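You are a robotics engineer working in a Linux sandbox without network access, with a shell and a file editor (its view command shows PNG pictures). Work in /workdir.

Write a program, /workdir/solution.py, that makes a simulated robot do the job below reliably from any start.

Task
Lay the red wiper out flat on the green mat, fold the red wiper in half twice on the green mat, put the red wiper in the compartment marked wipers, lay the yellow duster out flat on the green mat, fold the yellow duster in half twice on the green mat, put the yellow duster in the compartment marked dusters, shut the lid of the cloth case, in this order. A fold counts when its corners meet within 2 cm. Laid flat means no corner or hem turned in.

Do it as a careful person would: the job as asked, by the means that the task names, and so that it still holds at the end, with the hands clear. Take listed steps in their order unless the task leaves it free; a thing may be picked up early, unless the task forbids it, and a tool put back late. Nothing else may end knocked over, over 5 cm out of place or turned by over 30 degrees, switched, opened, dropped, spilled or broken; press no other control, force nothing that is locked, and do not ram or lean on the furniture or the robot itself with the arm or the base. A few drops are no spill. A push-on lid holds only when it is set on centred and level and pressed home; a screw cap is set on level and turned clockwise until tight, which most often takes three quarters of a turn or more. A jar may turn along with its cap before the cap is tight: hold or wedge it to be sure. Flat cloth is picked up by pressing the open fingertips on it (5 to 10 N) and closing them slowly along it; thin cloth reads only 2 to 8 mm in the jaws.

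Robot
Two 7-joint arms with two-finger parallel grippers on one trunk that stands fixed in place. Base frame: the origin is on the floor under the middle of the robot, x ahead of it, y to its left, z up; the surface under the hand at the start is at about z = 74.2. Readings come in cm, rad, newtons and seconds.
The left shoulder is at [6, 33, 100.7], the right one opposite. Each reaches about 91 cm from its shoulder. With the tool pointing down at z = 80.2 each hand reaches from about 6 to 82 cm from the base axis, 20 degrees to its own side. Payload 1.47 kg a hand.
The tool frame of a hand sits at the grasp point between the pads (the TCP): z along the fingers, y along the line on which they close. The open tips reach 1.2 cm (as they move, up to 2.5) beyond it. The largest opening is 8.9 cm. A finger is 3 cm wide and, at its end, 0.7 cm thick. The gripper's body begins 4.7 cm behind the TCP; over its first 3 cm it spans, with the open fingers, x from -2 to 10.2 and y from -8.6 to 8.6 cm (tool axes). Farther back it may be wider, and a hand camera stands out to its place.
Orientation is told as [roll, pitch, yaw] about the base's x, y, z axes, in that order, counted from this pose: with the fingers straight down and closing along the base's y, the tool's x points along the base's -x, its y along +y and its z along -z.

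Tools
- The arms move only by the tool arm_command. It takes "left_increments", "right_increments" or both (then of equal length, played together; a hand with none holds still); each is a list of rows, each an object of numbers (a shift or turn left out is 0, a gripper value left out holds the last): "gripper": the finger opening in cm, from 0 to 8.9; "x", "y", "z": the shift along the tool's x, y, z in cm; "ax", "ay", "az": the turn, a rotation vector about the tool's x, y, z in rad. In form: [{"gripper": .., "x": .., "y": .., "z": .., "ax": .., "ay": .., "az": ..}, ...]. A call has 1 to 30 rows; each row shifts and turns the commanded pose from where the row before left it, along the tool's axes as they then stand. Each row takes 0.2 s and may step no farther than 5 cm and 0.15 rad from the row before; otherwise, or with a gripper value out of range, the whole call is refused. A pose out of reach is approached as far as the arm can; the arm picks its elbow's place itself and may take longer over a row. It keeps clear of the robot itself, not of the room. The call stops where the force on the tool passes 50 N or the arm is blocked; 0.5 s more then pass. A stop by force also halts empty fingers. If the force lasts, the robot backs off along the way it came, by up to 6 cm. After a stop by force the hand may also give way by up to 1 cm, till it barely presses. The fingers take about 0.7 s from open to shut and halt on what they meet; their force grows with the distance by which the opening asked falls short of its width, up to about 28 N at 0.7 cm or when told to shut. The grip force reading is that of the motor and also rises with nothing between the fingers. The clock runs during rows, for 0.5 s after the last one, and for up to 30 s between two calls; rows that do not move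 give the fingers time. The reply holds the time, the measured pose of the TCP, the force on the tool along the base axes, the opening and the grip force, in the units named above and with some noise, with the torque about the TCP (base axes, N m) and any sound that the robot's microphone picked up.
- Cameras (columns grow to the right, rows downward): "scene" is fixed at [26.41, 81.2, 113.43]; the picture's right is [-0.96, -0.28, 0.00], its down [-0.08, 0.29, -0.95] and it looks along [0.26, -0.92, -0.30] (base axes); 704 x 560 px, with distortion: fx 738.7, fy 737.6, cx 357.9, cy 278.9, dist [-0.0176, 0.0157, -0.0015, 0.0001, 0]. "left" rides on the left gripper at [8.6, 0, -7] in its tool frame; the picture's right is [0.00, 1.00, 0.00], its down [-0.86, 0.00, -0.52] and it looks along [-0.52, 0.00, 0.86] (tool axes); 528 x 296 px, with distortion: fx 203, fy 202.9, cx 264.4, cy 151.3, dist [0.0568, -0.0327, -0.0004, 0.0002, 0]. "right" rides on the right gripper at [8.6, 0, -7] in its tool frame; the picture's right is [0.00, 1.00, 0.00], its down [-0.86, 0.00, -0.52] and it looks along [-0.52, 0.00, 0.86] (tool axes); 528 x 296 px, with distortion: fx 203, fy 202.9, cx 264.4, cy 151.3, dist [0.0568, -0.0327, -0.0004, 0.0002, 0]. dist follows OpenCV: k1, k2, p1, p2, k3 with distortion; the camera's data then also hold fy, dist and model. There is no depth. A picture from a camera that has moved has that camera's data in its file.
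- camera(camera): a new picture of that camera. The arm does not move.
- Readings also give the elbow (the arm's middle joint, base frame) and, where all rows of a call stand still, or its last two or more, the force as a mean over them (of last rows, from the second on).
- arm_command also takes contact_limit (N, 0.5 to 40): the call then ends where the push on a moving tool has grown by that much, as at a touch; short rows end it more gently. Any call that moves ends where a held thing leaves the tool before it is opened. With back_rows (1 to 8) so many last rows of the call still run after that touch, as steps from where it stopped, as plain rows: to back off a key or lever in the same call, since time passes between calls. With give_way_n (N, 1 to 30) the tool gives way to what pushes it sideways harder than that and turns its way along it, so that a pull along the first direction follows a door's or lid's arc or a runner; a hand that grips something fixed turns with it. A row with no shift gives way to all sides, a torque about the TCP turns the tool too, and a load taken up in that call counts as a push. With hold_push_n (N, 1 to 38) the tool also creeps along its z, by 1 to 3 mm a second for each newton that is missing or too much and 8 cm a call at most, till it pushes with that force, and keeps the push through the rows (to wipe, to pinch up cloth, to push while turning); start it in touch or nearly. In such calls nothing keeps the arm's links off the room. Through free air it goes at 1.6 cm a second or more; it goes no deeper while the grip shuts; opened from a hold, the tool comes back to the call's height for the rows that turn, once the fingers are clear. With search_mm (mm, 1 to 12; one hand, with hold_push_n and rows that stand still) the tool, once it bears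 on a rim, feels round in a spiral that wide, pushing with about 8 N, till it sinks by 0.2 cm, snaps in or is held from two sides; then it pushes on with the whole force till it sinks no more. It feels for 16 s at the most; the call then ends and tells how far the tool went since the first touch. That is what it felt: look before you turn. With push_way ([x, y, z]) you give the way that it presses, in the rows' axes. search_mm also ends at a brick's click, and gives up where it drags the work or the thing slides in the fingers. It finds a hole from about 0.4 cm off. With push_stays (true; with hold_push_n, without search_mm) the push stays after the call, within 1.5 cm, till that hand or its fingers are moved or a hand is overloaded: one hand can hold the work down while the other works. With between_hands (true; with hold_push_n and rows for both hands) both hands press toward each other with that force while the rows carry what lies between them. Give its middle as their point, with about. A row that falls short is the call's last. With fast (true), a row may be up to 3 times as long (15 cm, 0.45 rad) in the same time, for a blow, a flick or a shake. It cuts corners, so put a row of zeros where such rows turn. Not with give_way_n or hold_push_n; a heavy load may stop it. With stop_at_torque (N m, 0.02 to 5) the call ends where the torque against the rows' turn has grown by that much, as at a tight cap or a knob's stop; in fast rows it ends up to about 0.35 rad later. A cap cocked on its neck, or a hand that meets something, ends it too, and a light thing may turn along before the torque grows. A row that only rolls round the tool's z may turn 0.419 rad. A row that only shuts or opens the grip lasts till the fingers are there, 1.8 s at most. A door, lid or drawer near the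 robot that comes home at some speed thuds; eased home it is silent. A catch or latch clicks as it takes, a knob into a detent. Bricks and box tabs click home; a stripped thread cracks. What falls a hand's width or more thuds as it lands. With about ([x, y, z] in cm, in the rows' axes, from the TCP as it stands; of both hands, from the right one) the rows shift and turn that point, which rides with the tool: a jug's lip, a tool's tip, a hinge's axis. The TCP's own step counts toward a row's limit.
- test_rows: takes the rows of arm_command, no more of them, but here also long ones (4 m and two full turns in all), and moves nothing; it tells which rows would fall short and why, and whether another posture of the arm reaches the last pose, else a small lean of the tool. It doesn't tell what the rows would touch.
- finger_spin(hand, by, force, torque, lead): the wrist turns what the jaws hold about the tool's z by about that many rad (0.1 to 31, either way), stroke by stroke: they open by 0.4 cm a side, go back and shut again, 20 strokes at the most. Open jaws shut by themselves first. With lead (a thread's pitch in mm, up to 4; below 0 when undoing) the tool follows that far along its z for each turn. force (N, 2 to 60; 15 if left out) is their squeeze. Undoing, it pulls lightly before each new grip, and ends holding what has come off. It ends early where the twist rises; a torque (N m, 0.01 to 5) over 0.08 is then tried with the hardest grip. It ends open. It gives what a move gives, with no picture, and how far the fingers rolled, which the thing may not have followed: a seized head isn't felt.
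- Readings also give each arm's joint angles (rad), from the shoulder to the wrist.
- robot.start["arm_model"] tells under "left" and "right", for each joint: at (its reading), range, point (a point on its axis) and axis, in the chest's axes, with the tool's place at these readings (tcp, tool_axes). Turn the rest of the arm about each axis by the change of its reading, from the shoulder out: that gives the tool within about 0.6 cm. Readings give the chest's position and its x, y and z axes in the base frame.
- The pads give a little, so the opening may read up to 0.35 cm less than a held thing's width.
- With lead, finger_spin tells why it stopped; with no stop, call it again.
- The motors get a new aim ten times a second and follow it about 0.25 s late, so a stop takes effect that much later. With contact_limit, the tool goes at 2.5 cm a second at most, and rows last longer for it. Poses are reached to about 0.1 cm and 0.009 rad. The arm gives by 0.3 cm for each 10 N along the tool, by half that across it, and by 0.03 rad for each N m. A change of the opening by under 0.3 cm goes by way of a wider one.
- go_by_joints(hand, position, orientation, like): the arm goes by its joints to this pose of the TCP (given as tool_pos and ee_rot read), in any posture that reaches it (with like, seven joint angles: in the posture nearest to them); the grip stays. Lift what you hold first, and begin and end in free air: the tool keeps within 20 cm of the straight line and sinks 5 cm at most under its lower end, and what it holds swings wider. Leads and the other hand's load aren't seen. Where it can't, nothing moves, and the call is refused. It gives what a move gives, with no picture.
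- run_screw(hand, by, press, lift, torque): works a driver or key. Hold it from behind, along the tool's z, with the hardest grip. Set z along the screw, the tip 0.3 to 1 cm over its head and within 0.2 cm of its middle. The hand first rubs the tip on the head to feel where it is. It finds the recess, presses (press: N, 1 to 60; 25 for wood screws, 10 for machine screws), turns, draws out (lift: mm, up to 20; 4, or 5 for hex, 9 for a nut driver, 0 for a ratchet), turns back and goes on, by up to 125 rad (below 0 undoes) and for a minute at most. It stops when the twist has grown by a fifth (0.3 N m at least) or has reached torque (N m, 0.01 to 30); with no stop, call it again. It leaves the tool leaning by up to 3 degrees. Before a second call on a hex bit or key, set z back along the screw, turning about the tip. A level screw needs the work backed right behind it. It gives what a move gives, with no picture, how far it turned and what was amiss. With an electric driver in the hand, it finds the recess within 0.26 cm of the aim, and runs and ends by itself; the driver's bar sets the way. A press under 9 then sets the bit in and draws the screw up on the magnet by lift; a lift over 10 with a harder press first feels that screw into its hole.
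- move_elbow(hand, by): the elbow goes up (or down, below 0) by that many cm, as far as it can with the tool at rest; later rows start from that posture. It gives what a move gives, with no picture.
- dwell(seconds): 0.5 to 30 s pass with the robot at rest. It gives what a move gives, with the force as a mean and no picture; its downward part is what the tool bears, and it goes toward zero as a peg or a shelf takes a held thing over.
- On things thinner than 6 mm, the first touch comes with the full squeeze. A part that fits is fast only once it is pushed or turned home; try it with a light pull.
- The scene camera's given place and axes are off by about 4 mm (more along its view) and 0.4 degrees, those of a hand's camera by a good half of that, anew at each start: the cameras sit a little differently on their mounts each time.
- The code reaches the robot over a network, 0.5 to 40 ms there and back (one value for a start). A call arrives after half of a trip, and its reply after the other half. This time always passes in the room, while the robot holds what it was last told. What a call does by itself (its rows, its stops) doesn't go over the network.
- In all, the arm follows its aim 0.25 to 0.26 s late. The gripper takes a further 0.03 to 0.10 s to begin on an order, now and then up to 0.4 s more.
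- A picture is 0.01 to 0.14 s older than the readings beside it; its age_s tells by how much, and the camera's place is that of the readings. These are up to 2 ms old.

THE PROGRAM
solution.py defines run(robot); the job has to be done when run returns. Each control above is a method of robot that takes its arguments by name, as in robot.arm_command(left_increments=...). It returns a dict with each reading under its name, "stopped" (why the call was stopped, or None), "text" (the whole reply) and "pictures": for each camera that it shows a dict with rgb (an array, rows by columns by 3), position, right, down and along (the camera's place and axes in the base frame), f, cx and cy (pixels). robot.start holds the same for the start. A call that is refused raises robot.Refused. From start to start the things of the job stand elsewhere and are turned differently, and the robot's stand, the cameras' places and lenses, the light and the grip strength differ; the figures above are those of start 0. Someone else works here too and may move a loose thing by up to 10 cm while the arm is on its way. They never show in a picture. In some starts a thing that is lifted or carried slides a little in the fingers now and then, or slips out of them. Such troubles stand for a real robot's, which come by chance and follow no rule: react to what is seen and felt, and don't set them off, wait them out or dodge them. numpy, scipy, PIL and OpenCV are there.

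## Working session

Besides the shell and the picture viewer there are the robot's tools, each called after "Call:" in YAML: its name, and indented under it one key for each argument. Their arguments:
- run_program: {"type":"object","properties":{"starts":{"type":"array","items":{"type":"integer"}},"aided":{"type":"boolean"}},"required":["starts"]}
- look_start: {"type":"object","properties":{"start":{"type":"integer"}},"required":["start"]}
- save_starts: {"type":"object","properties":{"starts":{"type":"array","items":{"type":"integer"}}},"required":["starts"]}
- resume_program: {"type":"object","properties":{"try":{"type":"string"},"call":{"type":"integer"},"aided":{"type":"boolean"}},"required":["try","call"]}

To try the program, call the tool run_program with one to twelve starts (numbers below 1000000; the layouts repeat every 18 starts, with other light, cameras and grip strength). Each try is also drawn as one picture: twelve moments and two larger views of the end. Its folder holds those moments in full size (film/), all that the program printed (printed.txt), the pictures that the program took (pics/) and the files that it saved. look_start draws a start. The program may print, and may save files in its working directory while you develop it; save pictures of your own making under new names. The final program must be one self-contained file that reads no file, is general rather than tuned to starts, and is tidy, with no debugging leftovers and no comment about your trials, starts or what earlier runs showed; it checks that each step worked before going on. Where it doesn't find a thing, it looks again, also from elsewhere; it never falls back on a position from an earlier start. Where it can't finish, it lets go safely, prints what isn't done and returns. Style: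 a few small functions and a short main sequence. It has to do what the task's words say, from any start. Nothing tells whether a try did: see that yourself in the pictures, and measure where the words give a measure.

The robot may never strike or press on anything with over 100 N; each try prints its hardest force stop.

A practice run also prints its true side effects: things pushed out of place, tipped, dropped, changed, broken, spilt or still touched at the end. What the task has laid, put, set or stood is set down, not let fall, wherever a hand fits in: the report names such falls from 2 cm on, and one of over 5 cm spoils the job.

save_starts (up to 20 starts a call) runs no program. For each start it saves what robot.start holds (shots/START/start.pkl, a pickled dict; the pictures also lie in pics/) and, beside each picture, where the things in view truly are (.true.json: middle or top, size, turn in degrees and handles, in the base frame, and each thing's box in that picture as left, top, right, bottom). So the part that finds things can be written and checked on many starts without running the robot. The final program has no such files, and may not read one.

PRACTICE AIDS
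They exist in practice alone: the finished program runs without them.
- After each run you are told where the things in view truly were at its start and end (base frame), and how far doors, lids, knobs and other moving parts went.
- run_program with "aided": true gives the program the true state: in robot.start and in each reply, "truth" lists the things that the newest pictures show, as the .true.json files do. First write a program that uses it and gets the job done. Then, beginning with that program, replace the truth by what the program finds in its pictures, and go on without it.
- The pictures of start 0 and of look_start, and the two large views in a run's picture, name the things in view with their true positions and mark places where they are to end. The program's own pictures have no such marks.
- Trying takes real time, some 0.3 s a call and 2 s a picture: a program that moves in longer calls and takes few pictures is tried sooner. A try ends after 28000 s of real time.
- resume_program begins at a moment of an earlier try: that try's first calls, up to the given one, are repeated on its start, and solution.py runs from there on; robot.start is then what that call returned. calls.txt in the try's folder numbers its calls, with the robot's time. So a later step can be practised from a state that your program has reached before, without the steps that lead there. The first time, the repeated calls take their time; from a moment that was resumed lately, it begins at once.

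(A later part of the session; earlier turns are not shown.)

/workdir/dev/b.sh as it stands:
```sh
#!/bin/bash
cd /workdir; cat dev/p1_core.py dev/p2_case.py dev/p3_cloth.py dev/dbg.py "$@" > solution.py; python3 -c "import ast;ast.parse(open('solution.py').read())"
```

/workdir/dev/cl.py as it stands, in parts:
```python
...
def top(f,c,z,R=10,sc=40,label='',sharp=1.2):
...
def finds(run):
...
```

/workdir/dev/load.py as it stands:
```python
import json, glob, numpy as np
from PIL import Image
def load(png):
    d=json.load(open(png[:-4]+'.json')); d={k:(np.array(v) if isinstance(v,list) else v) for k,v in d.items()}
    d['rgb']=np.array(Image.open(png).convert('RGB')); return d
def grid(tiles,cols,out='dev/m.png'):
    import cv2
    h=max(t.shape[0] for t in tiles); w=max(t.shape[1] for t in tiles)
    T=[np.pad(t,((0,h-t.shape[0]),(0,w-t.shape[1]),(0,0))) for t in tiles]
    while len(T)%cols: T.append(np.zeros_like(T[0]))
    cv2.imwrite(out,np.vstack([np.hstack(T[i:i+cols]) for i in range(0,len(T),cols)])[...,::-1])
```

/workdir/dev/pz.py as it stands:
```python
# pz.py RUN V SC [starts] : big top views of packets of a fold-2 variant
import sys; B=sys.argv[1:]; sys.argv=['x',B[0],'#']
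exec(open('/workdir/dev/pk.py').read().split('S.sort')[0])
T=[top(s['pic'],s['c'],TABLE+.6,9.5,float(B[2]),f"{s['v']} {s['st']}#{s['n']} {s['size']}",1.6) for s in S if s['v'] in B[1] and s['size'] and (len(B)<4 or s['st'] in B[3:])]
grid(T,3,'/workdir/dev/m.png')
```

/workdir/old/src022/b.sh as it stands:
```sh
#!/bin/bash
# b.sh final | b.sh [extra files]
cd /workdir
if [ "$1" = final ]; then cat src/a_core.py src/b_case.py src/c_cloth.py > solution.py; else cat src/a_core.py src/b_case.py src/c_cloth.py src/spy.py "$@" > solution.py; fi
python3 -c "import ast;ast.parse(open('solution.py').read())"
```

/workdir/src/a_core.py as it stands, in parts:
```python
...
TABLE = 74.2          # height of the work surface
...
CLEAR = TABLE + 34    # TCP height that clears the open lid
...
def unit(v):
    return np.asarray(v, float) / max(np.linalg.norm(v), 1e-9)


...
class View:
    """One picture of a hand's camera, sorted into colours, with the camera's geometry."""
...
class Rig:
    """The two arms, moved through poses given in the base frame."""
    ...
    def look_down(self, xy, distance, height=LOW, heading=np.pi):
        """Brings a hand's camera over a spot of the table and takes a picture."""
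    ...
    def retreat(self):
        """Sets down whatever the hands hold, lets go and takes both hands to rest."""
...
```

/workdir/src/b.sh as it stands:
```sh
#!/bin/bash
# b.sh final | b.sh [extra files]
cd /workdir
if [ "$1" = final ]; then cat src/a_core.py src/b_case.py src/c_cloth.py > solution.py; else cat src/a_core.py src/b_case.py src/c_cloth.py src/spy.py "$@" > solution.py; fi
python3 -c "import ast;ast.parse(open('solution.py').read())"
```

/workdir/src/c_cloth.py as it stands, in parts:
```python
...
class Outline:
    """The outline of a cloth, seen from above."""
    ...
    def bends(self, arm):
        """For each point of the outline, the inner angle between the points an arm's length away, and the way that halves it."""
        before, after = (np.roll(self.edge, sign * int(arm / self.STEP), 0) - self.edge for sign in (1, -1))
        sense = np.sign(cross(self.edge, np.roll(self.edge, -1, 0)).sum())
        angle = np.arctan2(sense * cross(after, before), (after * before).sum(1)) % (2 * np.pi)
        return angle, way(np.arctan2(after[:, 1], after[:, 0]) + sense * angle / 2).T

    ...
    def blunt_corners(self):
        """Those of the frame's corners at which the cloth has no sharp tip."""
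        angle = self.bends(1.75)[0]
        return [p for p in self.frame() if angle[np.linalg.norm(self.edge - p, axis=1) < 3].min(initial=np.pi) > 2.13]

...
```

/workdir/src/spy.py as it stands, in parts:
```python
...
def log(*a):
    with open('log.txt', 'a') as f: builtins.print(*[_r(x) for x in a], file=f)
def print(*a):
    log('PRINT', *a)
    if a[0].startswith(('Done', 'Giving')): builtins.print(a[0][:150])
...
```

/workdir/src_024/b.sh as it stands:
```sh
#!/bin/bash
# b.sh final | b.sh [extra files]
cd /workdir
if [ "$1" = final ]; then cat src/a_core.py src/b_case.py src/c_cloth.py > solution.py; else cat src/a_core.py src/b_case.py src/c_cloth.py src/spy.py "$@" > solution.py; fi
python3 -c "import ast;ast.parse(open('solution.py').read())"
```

View /workdir/dev/m.png

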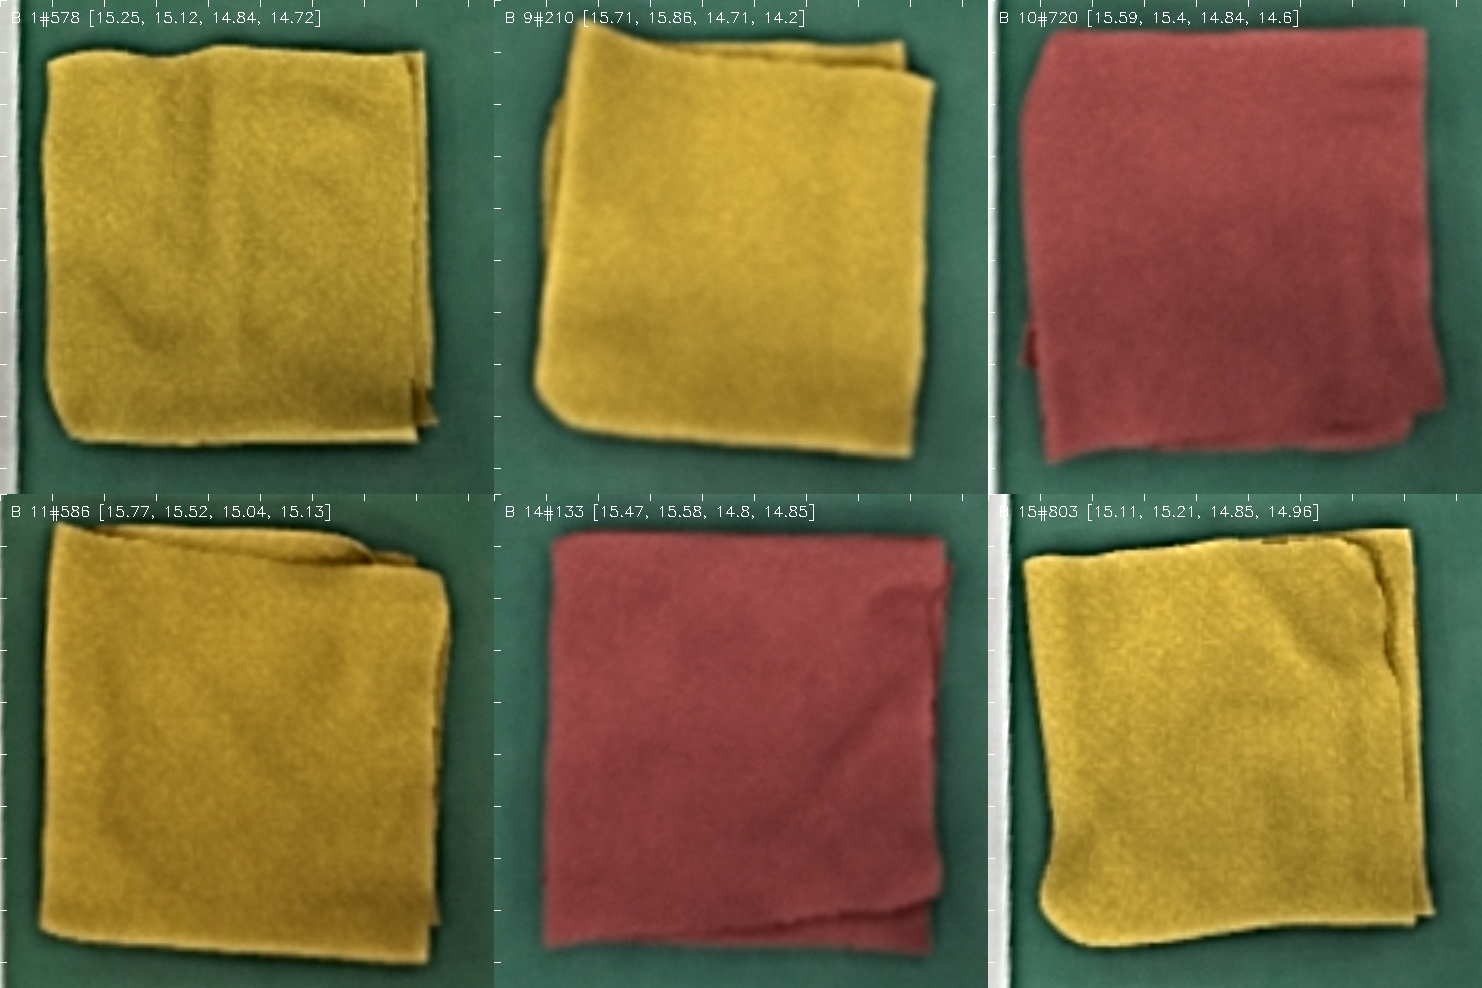

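```bash
cd /workdir; ls; ls runs/024_start1 runs/024_start1/pics | head -30; f=$(ls shots/*/*.true.json shots/*/pics/*.true.json 2>/dev/null | head -1); echo $f; python3 -c "
import json,sys
d=json.load(open('$f'))
for t in (d if isinstance(d,list) else d.get('things',d)): print(t)
" | cut -c1-600
```

```text
__pycache__
dev
log.txt
old
pics
runs
shots
solution.py
src
src_024
start0
runs/024_start1:
calls.txt
film
film.png
log.txt
pics
printed.txt
solution.py

runs/024_start1/pics:
000_left.json
000_left.png
000_right.json
000_right.png
000_scene.json
000_scene.png
007_right.json
007_right.png
010_right.json
010_right.png
012_right.json
012_right.png
016_right.json
016_right.png
029_right.json
029_right.png
032_right.json
032_right.png
034_right.json
034_right.png
shots/0/pics/000_left.true.json
{'name': 'red wiper', 'centre': [48.5, 18.7, 75.9], 'corners': [[44.7, 33.2, 74.9], [43.5, 11.4, 74.2], [55.6, 12.3, 76.8], [47.4, 32.3, 74.9]], 'top_z': 79.9, 'box': [213, 81, 333, 151]}
{'name': 'green mat', 'top': [58.7, -14.0, 74.2], 'size': [42.0, 42.5], 'yaw': -90.0}
{'name': 'compartment marked wipers', 'top': [71.9, -22.1, 74.6], 'size': [18.6, 18.6], 'yaw': 113.0}
{'name': 'yellow duster', 'centre': [67.9, 23.5, 76.0], 'corners': [[59.5, 30.4, 75.4], [63.6, 15.0, 75.1], [73.8, 17.3, 74.2], [69.6, 38.0, 74.1]], 'top_z': 80.3, 'box': [245, 155, 334, 210]}
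{'name': 'compartment marked dusters', 'top': [54.5, -29.7, 74.6], 'size': [18.6, 18.6], 'yaw': 113.0}
{'name': 'cloth case lid', 'centre': [57.8, -13.5, 88.9], 'handles': [[56.5, -10.4, 98.1]], 'moves': 'turns', 'axis': [-0.92, -0.4, 0.0], 'pivot': [59.3, -16.8, 78.9], 'now': 110.0, 'shut_open': [0.0, 110.0], 'box': [-37, 84, 147, 277]}
{'name': 'cloth case', 'centre': [63.2, -25.9, 76.4], 'size': [19.4, 38.4, 4.5], 'yaw': 113.0, 'tilt': 0, 'foot_top_z': [74.2, 78.7], 'box': [14, 79, 156, 215]}
```

```bash
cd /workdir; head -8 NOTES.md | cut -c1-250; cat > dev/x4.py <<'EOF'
def experiment(robot):
    rig = Rig(robot)
    rig.retreat()
    rig.look_down(np.array([55., 25]), 50, CLEAR)
    for k, t in rig.robot.truth.items():
        if 'wiper' in k or 'duster' in k: builtins.print(t)
    r = robot.arm_command(left_increments=[{}])
    builtins.print([t['name'] for t in r.get('truth') or []], list(r['pictures']))
    r = robot.camera(camera='scene')
    builtins.print([t for t in r.get('truth') or [] if 'red' in t['name']])
EOF
src/b.sh dev/x4.py
```

```text
(no output)
```

Call:
run_program:
  starts: [0]
  aided: true

```text
start 0: the program ran to its end; ended at 15 s after 7 calls; force stops 0; side effects: none; picture: runs/026_start0/film.png
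truly, at the start (base frame, cm): red wiper middle [48.5, 18.7, 75.9]; green mat top [58.7, -14.0, 74.2], turned -90.0 degrees; compartment marked wipers top [71.9, -22.1, 74.6], turned 113.0 degrees; yellow duster middle [67.9, 23.5, 76.0]; compartment marked dusters top [54.5, -29.7, 74.6], turned 113.0 degrees; cloth case lid middle [57.8, -13.5, 88.9], turned to 110.0 degrees (shut 0.0, open 110.0); cloth case middle [63.2, -25.9, 76.4], turned 113.0 degrees
truly, at the end (base frame, cm): red wiper middle [48.5, 18.7, 75.9]; green mat top [58.7, -14.0, 74.2], turned -90.0 degrees; yellow duster middle [67.9, 23.5, 76.0]; compartment marked dusters top [54.5, -29.7, 74.6], turned 113.0 degrees
truly, parts that move: cloth case lid turns from 0 (shut) to 110 (open) degrees: 110 at the start, 110 to 110 on the way, 110 at the end
{'name': 'red wiper', 'centre': [48.5, 18.7, 75.9], 'corners': [[44.7, 33.2, 74.9], [43.5, 11.4, 74.2], [55.6, 12.3, 76.8], [47.4, 32.3, 74.9]], 'top_z': 79.9}
{'name': 'compartment marked wipers', 'top': [71.9, -22.1, 74.6], 'size': [18.6, 18.6], 'yaw': 113.0}
{'name': 'yellow duster', 'centre': [67.9, 23.5, 76.0], 'corners': [[59.5, 30.4, 75.4], [63.6, 15.0, 75.1], [73.8, 17.3, 74.2], [69.6, 38.0, 74.1]], 'top_z': 80.3}
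{'name': 'compartment marked dusters', 'top': [54.5, -29.7, 74.6], 'size': [18.6, 18.6], 'yaw': 113.0}
['red wiper', 'green mat', 'compartment marked wipers', 'yellow duster', 'compartment marked dusters'] []
[{'name': 'red wiper', 'centre': [48.5, 18.7, 75.9], 'corners': [[44.7, 33.2, 74.9], [43.5, 11.4, 74.2], [55.6, 12.3, 76.8], [47.4, 32.3, 74.9]], 'top_z': 79.9}]
```

```bash
cd /workdir
python3 - <<'EOF'
import json,glob
for s in range(18):
    T={}
    for f in glob.glob(f'shots/{s}/pics/*.true.json'):
        d=json.load(open(f))
        for t in (d if isinstance(d,list) else d.get('things',d)): T[t['name']]=t
    print(s,T['green mat']['top'][:2],T['green mat']['yaw'],'red',T.get('red wiper',{}).get('centre'),'yel',T.get('yellow duster',{}).get('centre'),'case',T['cloth case']['centre'][:2],T['cloth case']['yaw'])
EOF
ls runs/025_start0/film | head -3; grep -n "table\|mu" dev/e18.py old/e18.py 2>/dev/null | head
```

```text
0 [58.7, -14.0] -90.0 red [48.5, 18.7, 75.9] yel [67.9, 23.5, 76.0] case [63.2, -25.9] 113.0
1 [53.8, -9.0] -90.0 red [43.1, 23.7, 76.0] yel [67.2, 27.4, 75.8] case [42.3, -40.1] -8.0
2 [43.8, 11.0] -90.0 red [30.3, 44.1, 76.2] yel [58.2, 44.0, 76.0] case [52.8, -31.1] -106.0
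3 [43.8, -14.0] -90.0 red [33.7, 24.1, 76.1] yel [56.7, 27.2, 75.5] case [44.5, -21.9] -28.0
4 [53.8, -9.0] -90.0 red [41.8, 29.9, 76.0] yel [64.9, 25.8, 76.0] case [67.1, -35.4] -155.0
5 [58.8, -14.0] -90.0 red [47.2, 27.3, 76.3] yel [69.1, 23.6, 75.7] case [66.0, -20.1] 20.0
00_0s.png
01_49s.png
02_97s.pngTraceback (most recent call last):
  File "<stdin>", line 7, in <module>
KeyError: 'cloth case'
```

View /workdir/runs/026_start0/film.png

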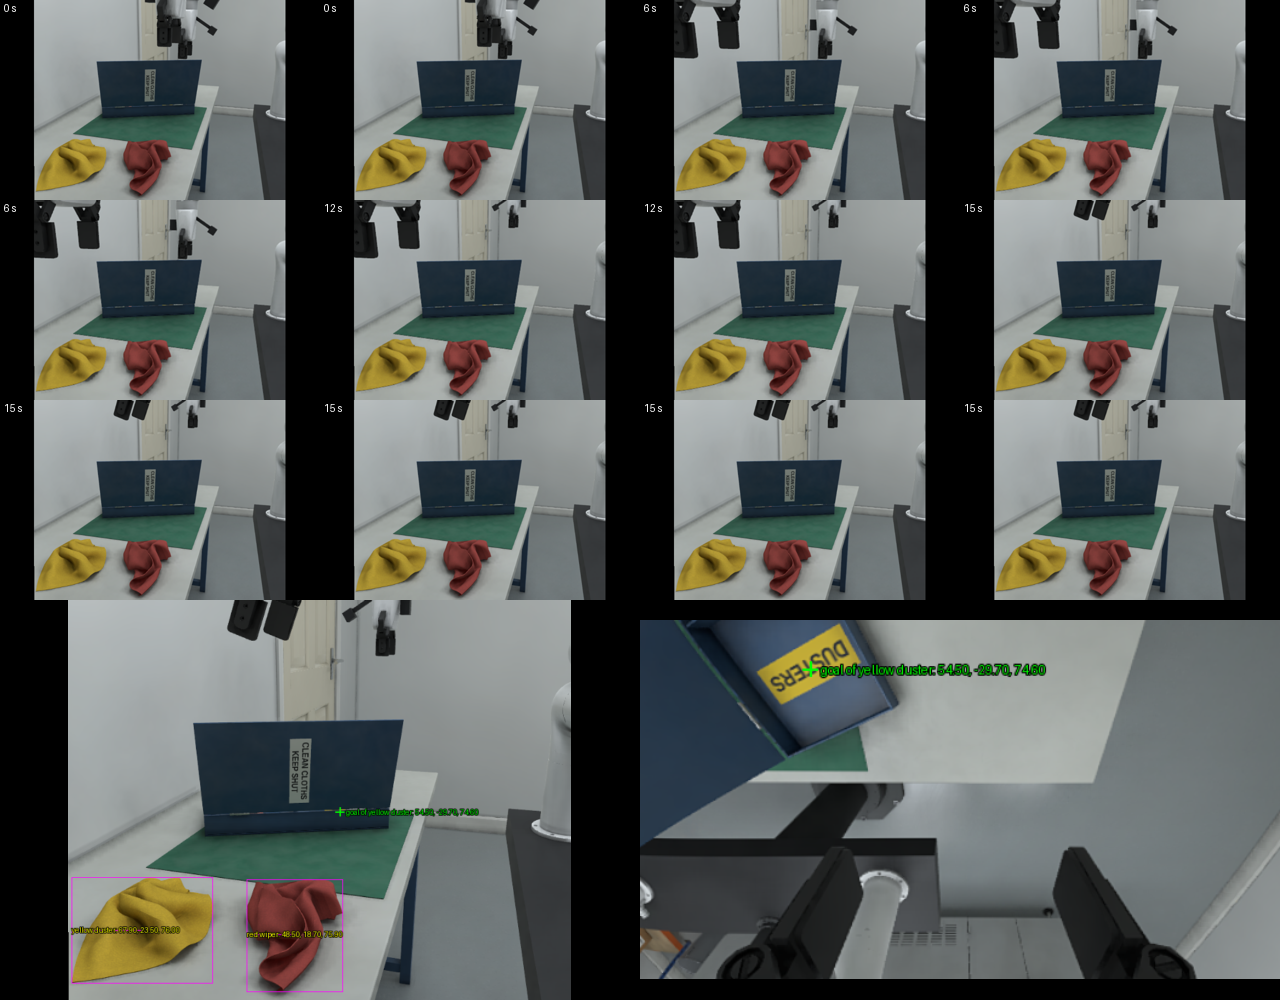

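```bash
cd /workdir; cat > dev/t9.py <<'EOF'
import sys; sys.argv=['x']
exec(open('/workdir/dev/cl.py').read().split("if __name__")[0])
import json,glob
tiles=[]
for s in range(18):
    T={}
    for f in glob.glob(f'/workdir/shots/{s}/pics/*.true.json'):
        d=json.load(open(f))
        for t in (d if isinstance(d,list) else d.get('things',d)): T[t['name']]=t
    m=T['green mat']['top'][:2]; print(s,m,end='; ')
    for r in ('025','024','023'):
        if glob.glob(f'/workdir/runs/{r}_start{s}'):
            L=open(f'/workdir/runs/{r}_start{s}/log.txt').read().split('>> calibrate')
            if len(L)<2: continue
            pic=re.findall(r'pic (\S+)',L[1])[1]
            tiles.append(top(f'/workdir/runs/{r}_start{s}/{pic}',(m[0]-21,m[1]),TABLE-.1,8,14,f'{s} {m}',0)); break
grid(tiles,6,'/workdir/dev/m.png')
EOF
python3 dev/t9.py
```

```text
0 [58.7, -14.0]; 1 [53.8, -9.0]; 2 [43.8, 11.0]; 3 [43.8, -14.0]; 4 [53.8, -9.0]; 5 [58.8, -14.0]; 6 [58.8, -14.0]; 7 [48.8, -4.0]; 8 [48.8, -9.0]; 9 [58.8, -14.0]; 10 [53.7, -4.0]; 11 [48.8, -4.0]; 12 [48.8, -4.0]; 13 [58.8, -4.0]; 14 [53.7, 1.0]; Traceback (most recent call last):
  File "/workdir/dev/t9.py", line 10, in <module>
    m=T['green mat']['top'][:2]; print(s,m,end='; ')
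      ~^^^^^^^^^^^^^
KeyError: 'green mat'
```

View /workdir/dev/m.png

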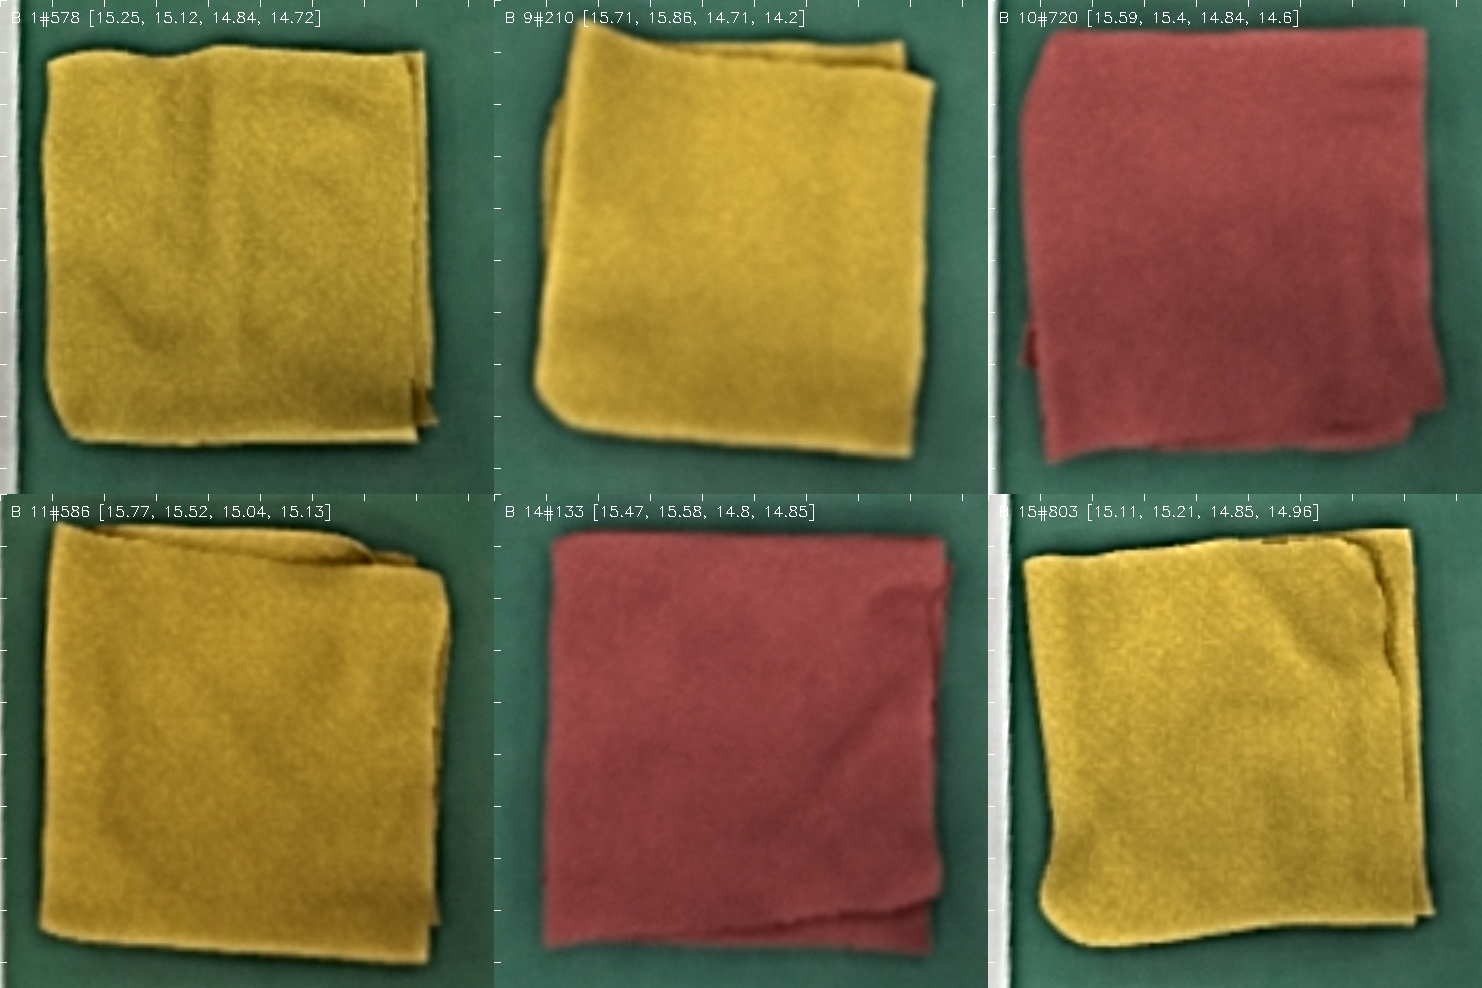

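```bash
cd /workdir; cat > dev/t9.py <<'EOF'
import sys; sys.argv=['x']
exec(open('/workdir/dev/cl.py').read().split("if __name__")[0])
import json,glob
tiles=[]
for s in range(18):
    for r in ('025','024','023'):
        if glob.glob(f'/workdir/runs/{r}_start{s}'):
            txt=open(f'/workdir/runs/{r}_start{s}/log.txt').read()
            L=txt.split('>> calibrate')
            if len(L)<2: continue
            m=eval(re.findall(r'== find_mat (\[.*\])',txt)[-1])
            pic=re.findall(r'pic (\S+)',L[1])[1]
            tiles.append(top(f'/workdir/runs/{r}_start{s}/{pic}',(m[0]-21,m[1]),TABLE-.1,8,14,f'{s} {m}',0)); break
grid(tiles,6,'/workdir/dev/m.png')
EOF
python3 dev/t9.py
```

```text
(no output)
```

View /workdir/dev/m.png

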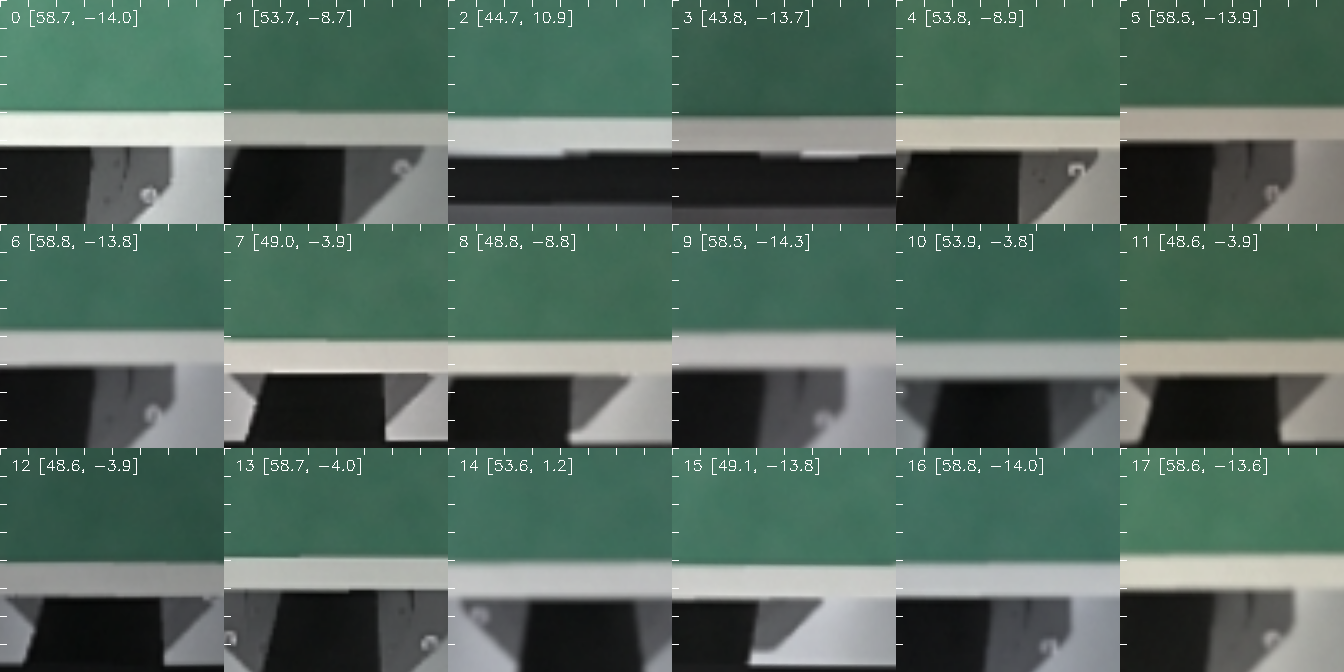

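```bash
cd /workdir
python3 - <<'EOF'
import re,glob,numpy as np
D=[]
for d in glob.glob('runs/025_start*'):
    t=open(d+'/log.txt').read(); m=np.array(eval(re.findall(r'== find_mat (\[.*\])',t)[-1]))
    spot=np.clip([50,-2],m-[3,5],m+[3,5]); w=np.array([.5,.866])
    for seg in t.split('>> fold_first')[1:]:
        seg=seg.split('>> fold_second')[0].split('>> lay_flat')[0]
        f=re.search(r'== find_cloth area=(\d+) .*mid=(\[.*?\]).*size=(\[.*?\])',seg)
        if f and 400<int(f.group(1))<480:
            c=np.array(eval(f.group(2)))-spot; D.append([c@w,c@[-w[1],w[0]],*eval(f.group(3))])
D=np.array(D); print(len(D)); print(D.mean(0).round(2),D.std(0).round(2)); print(D.min(0).round(2),D.max(0).round(2))
EOF
python3 - <<'EOF'
import cv2
a=cv2.imread('/workdir/start0/pics/000_scene.png')
import glob
fs=sorted(glob.glob('/workdir/runs/024_start1/film/*.png'))
ims=[cv2.imread(f) for f in fs]
print(len(ims),ims[0].shape)
import numpy as np
cv2.imwrite('/workdir/dev/m.png',np.vstack([np.hstack(ims[k:k+3]) for k in (3,6)])[::1,::1])
EOF
```

```text
50
[-0.74  0.04 14.74 14.76 30.15 29.78] [0.21 0.14 0.24 0.23 0.35 0.26]
[-1.1  -0.34 13.92 14.12 29.35 29.25] [-0.14  0.42 15.14 15.08 31.05 30.31]
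12 (400, 640, 3)
```

View /workdir/dev/m.png

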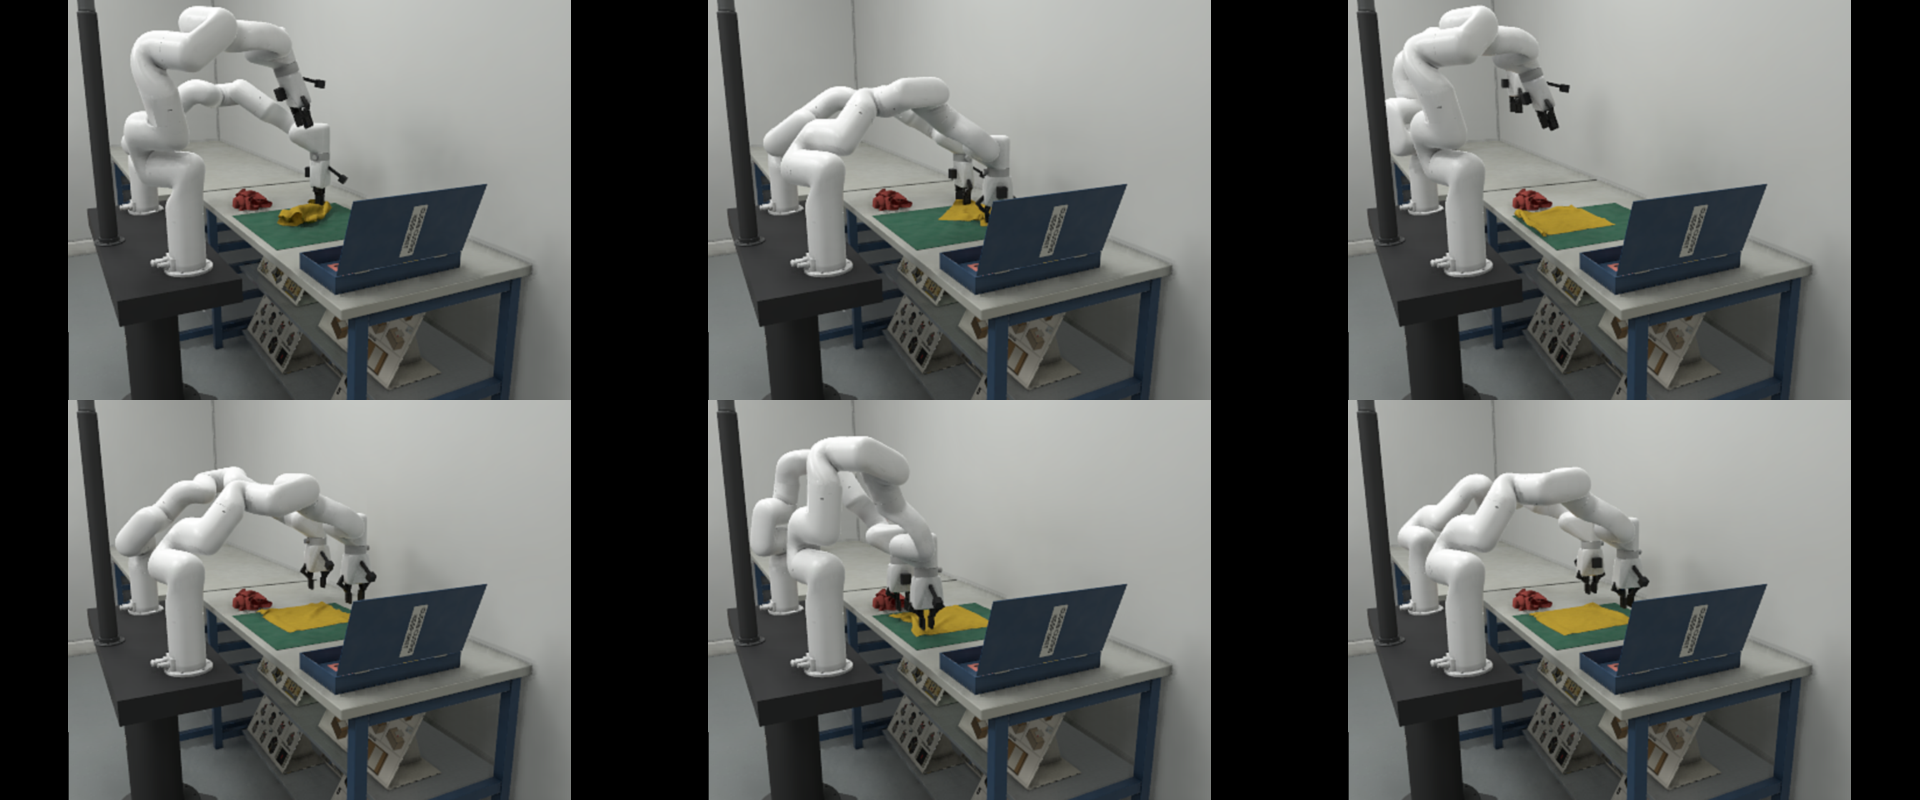

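```bash
cd /workdir; cat > dev/t10.py <<'EOF'
import pickle,numpy as np
from scipy.spatial.transform import Rotation as R
s=pickle.load(open('shots/0/start.pkl','rb')); m=s['arm_model']['right']
J=m['joints'] if 'joints' in m else [v for k,v in m.items() if isinstance(v,dict)]
for j in J: print(j['at'],j['range'])
P=[np.array(j['point']) for j in J]; A=[np.array(j['axis']) for j in J]
print(np.round(P,1))
for q in (0,0.45,2.3,2.5,2.7,2.8,2.9,3.0,3.1):
    w=P[3]+R.from_rotvec(A[3]*(q-J[3]['at'])).apply(P[5]-P[3]); print(q,np.linalg.norm(w-P[1]).round(1),end='; ')
EOF
python3 dev/t10.py
```

```text
[]Traceback (most recent call last):
  File "/workdir/dev/t10.py", line 9, in <module>
    w=P[3]+R.from_rotvec(A[3]*(q-J[3]['at'])).apply(P[5]-P[3]); print(q,np.linalg.norm(w-P[1]).round(1),end='; ')
      ~^^^
IndexError: list index out of range
```

```bash
cd /workdir; cat > dev/t10.py <<'EOF'
import pickle,numpy as np
from scipy.spatial.transform import Rotation as R
s=pickle.load(open('shots/0/start.pkl','rb')); m=s['arm_model']['right']
print(list(m)); print(m['at'],m['range'])
P=np.array(m['point']); A=np.array(m['axis'])
for q in (0,0.45,2.3,2.5,2.7,2.8,2.9,3.0,3.1):
    w=P[3]+R.from_rotvec(A[3]*(q-m['at'][3])).apply(P[5]-P[3]); print(q,np.linalg.norm(w-P[1]).round(1),end='; ')
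EOF
python3 dev/t10.py
```

```text
['at', 'range', 'point', 'axis', 'slides', 'tcp', 'tool_axes']
[0.93811, -0.17436, -0.43302, 2.07991, -0.07749, 1.22103, -2.60403] [[-3.05433, 3.05433], [-2.02458, 2.05949], [-3.05433, 3.05433], [-0.05236, 3.15905], [-3.05433, 3.05433], [-1.65806, 3.10669], [-3.05433, 3.05433]]
0 63.6; 0.45 64.9; 2.3 38.0; 2.5 32.6; 2.7 26.9; 2.8 24.0; 2.9 21.1; 3.0 18.1; 3.1 15.1; 
```

```bash
cd /workdir; python3 - <<'EOF'
import sys; sys.argv=['x']
exec(open('/workdir/dev/cl.py').read().split("if __name__")[0]); exec(open('/workdir/src/b_case.py').read()); exec(open('/workdir/src/c_cloth.py').read())
import glob
tiles=[]
for d in sorted(glob.glob('/workdir/runs/025_start*')):
    run=d.split('/')[-1]; col=('red','yellow')[int(run.split('start')[1])%2]
    for step,n,pic,c,flaw in finds(run):
        if step!='iron' or float(flaw)>2: continue
        o=Outline(View(load(pic)),col,TABLE+.3)
        ang=o.bends(1.75)[0]
        for p in o.blunt_corners():
            a=ang[np.linalg.norm(o.edge-p,axis=1)<3].min(initial=np.pi)
            tiles.append(top(pic,p+1.5*unit(o.middle-p),TABLE+.3,4.5,18,f'{run[9:]}#{n} {a:.2f}',1.2))
print(len(tiles)); grid(tiles[:54],9,'/workdir/dev/m.png')
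EOF
```

```text
7
```

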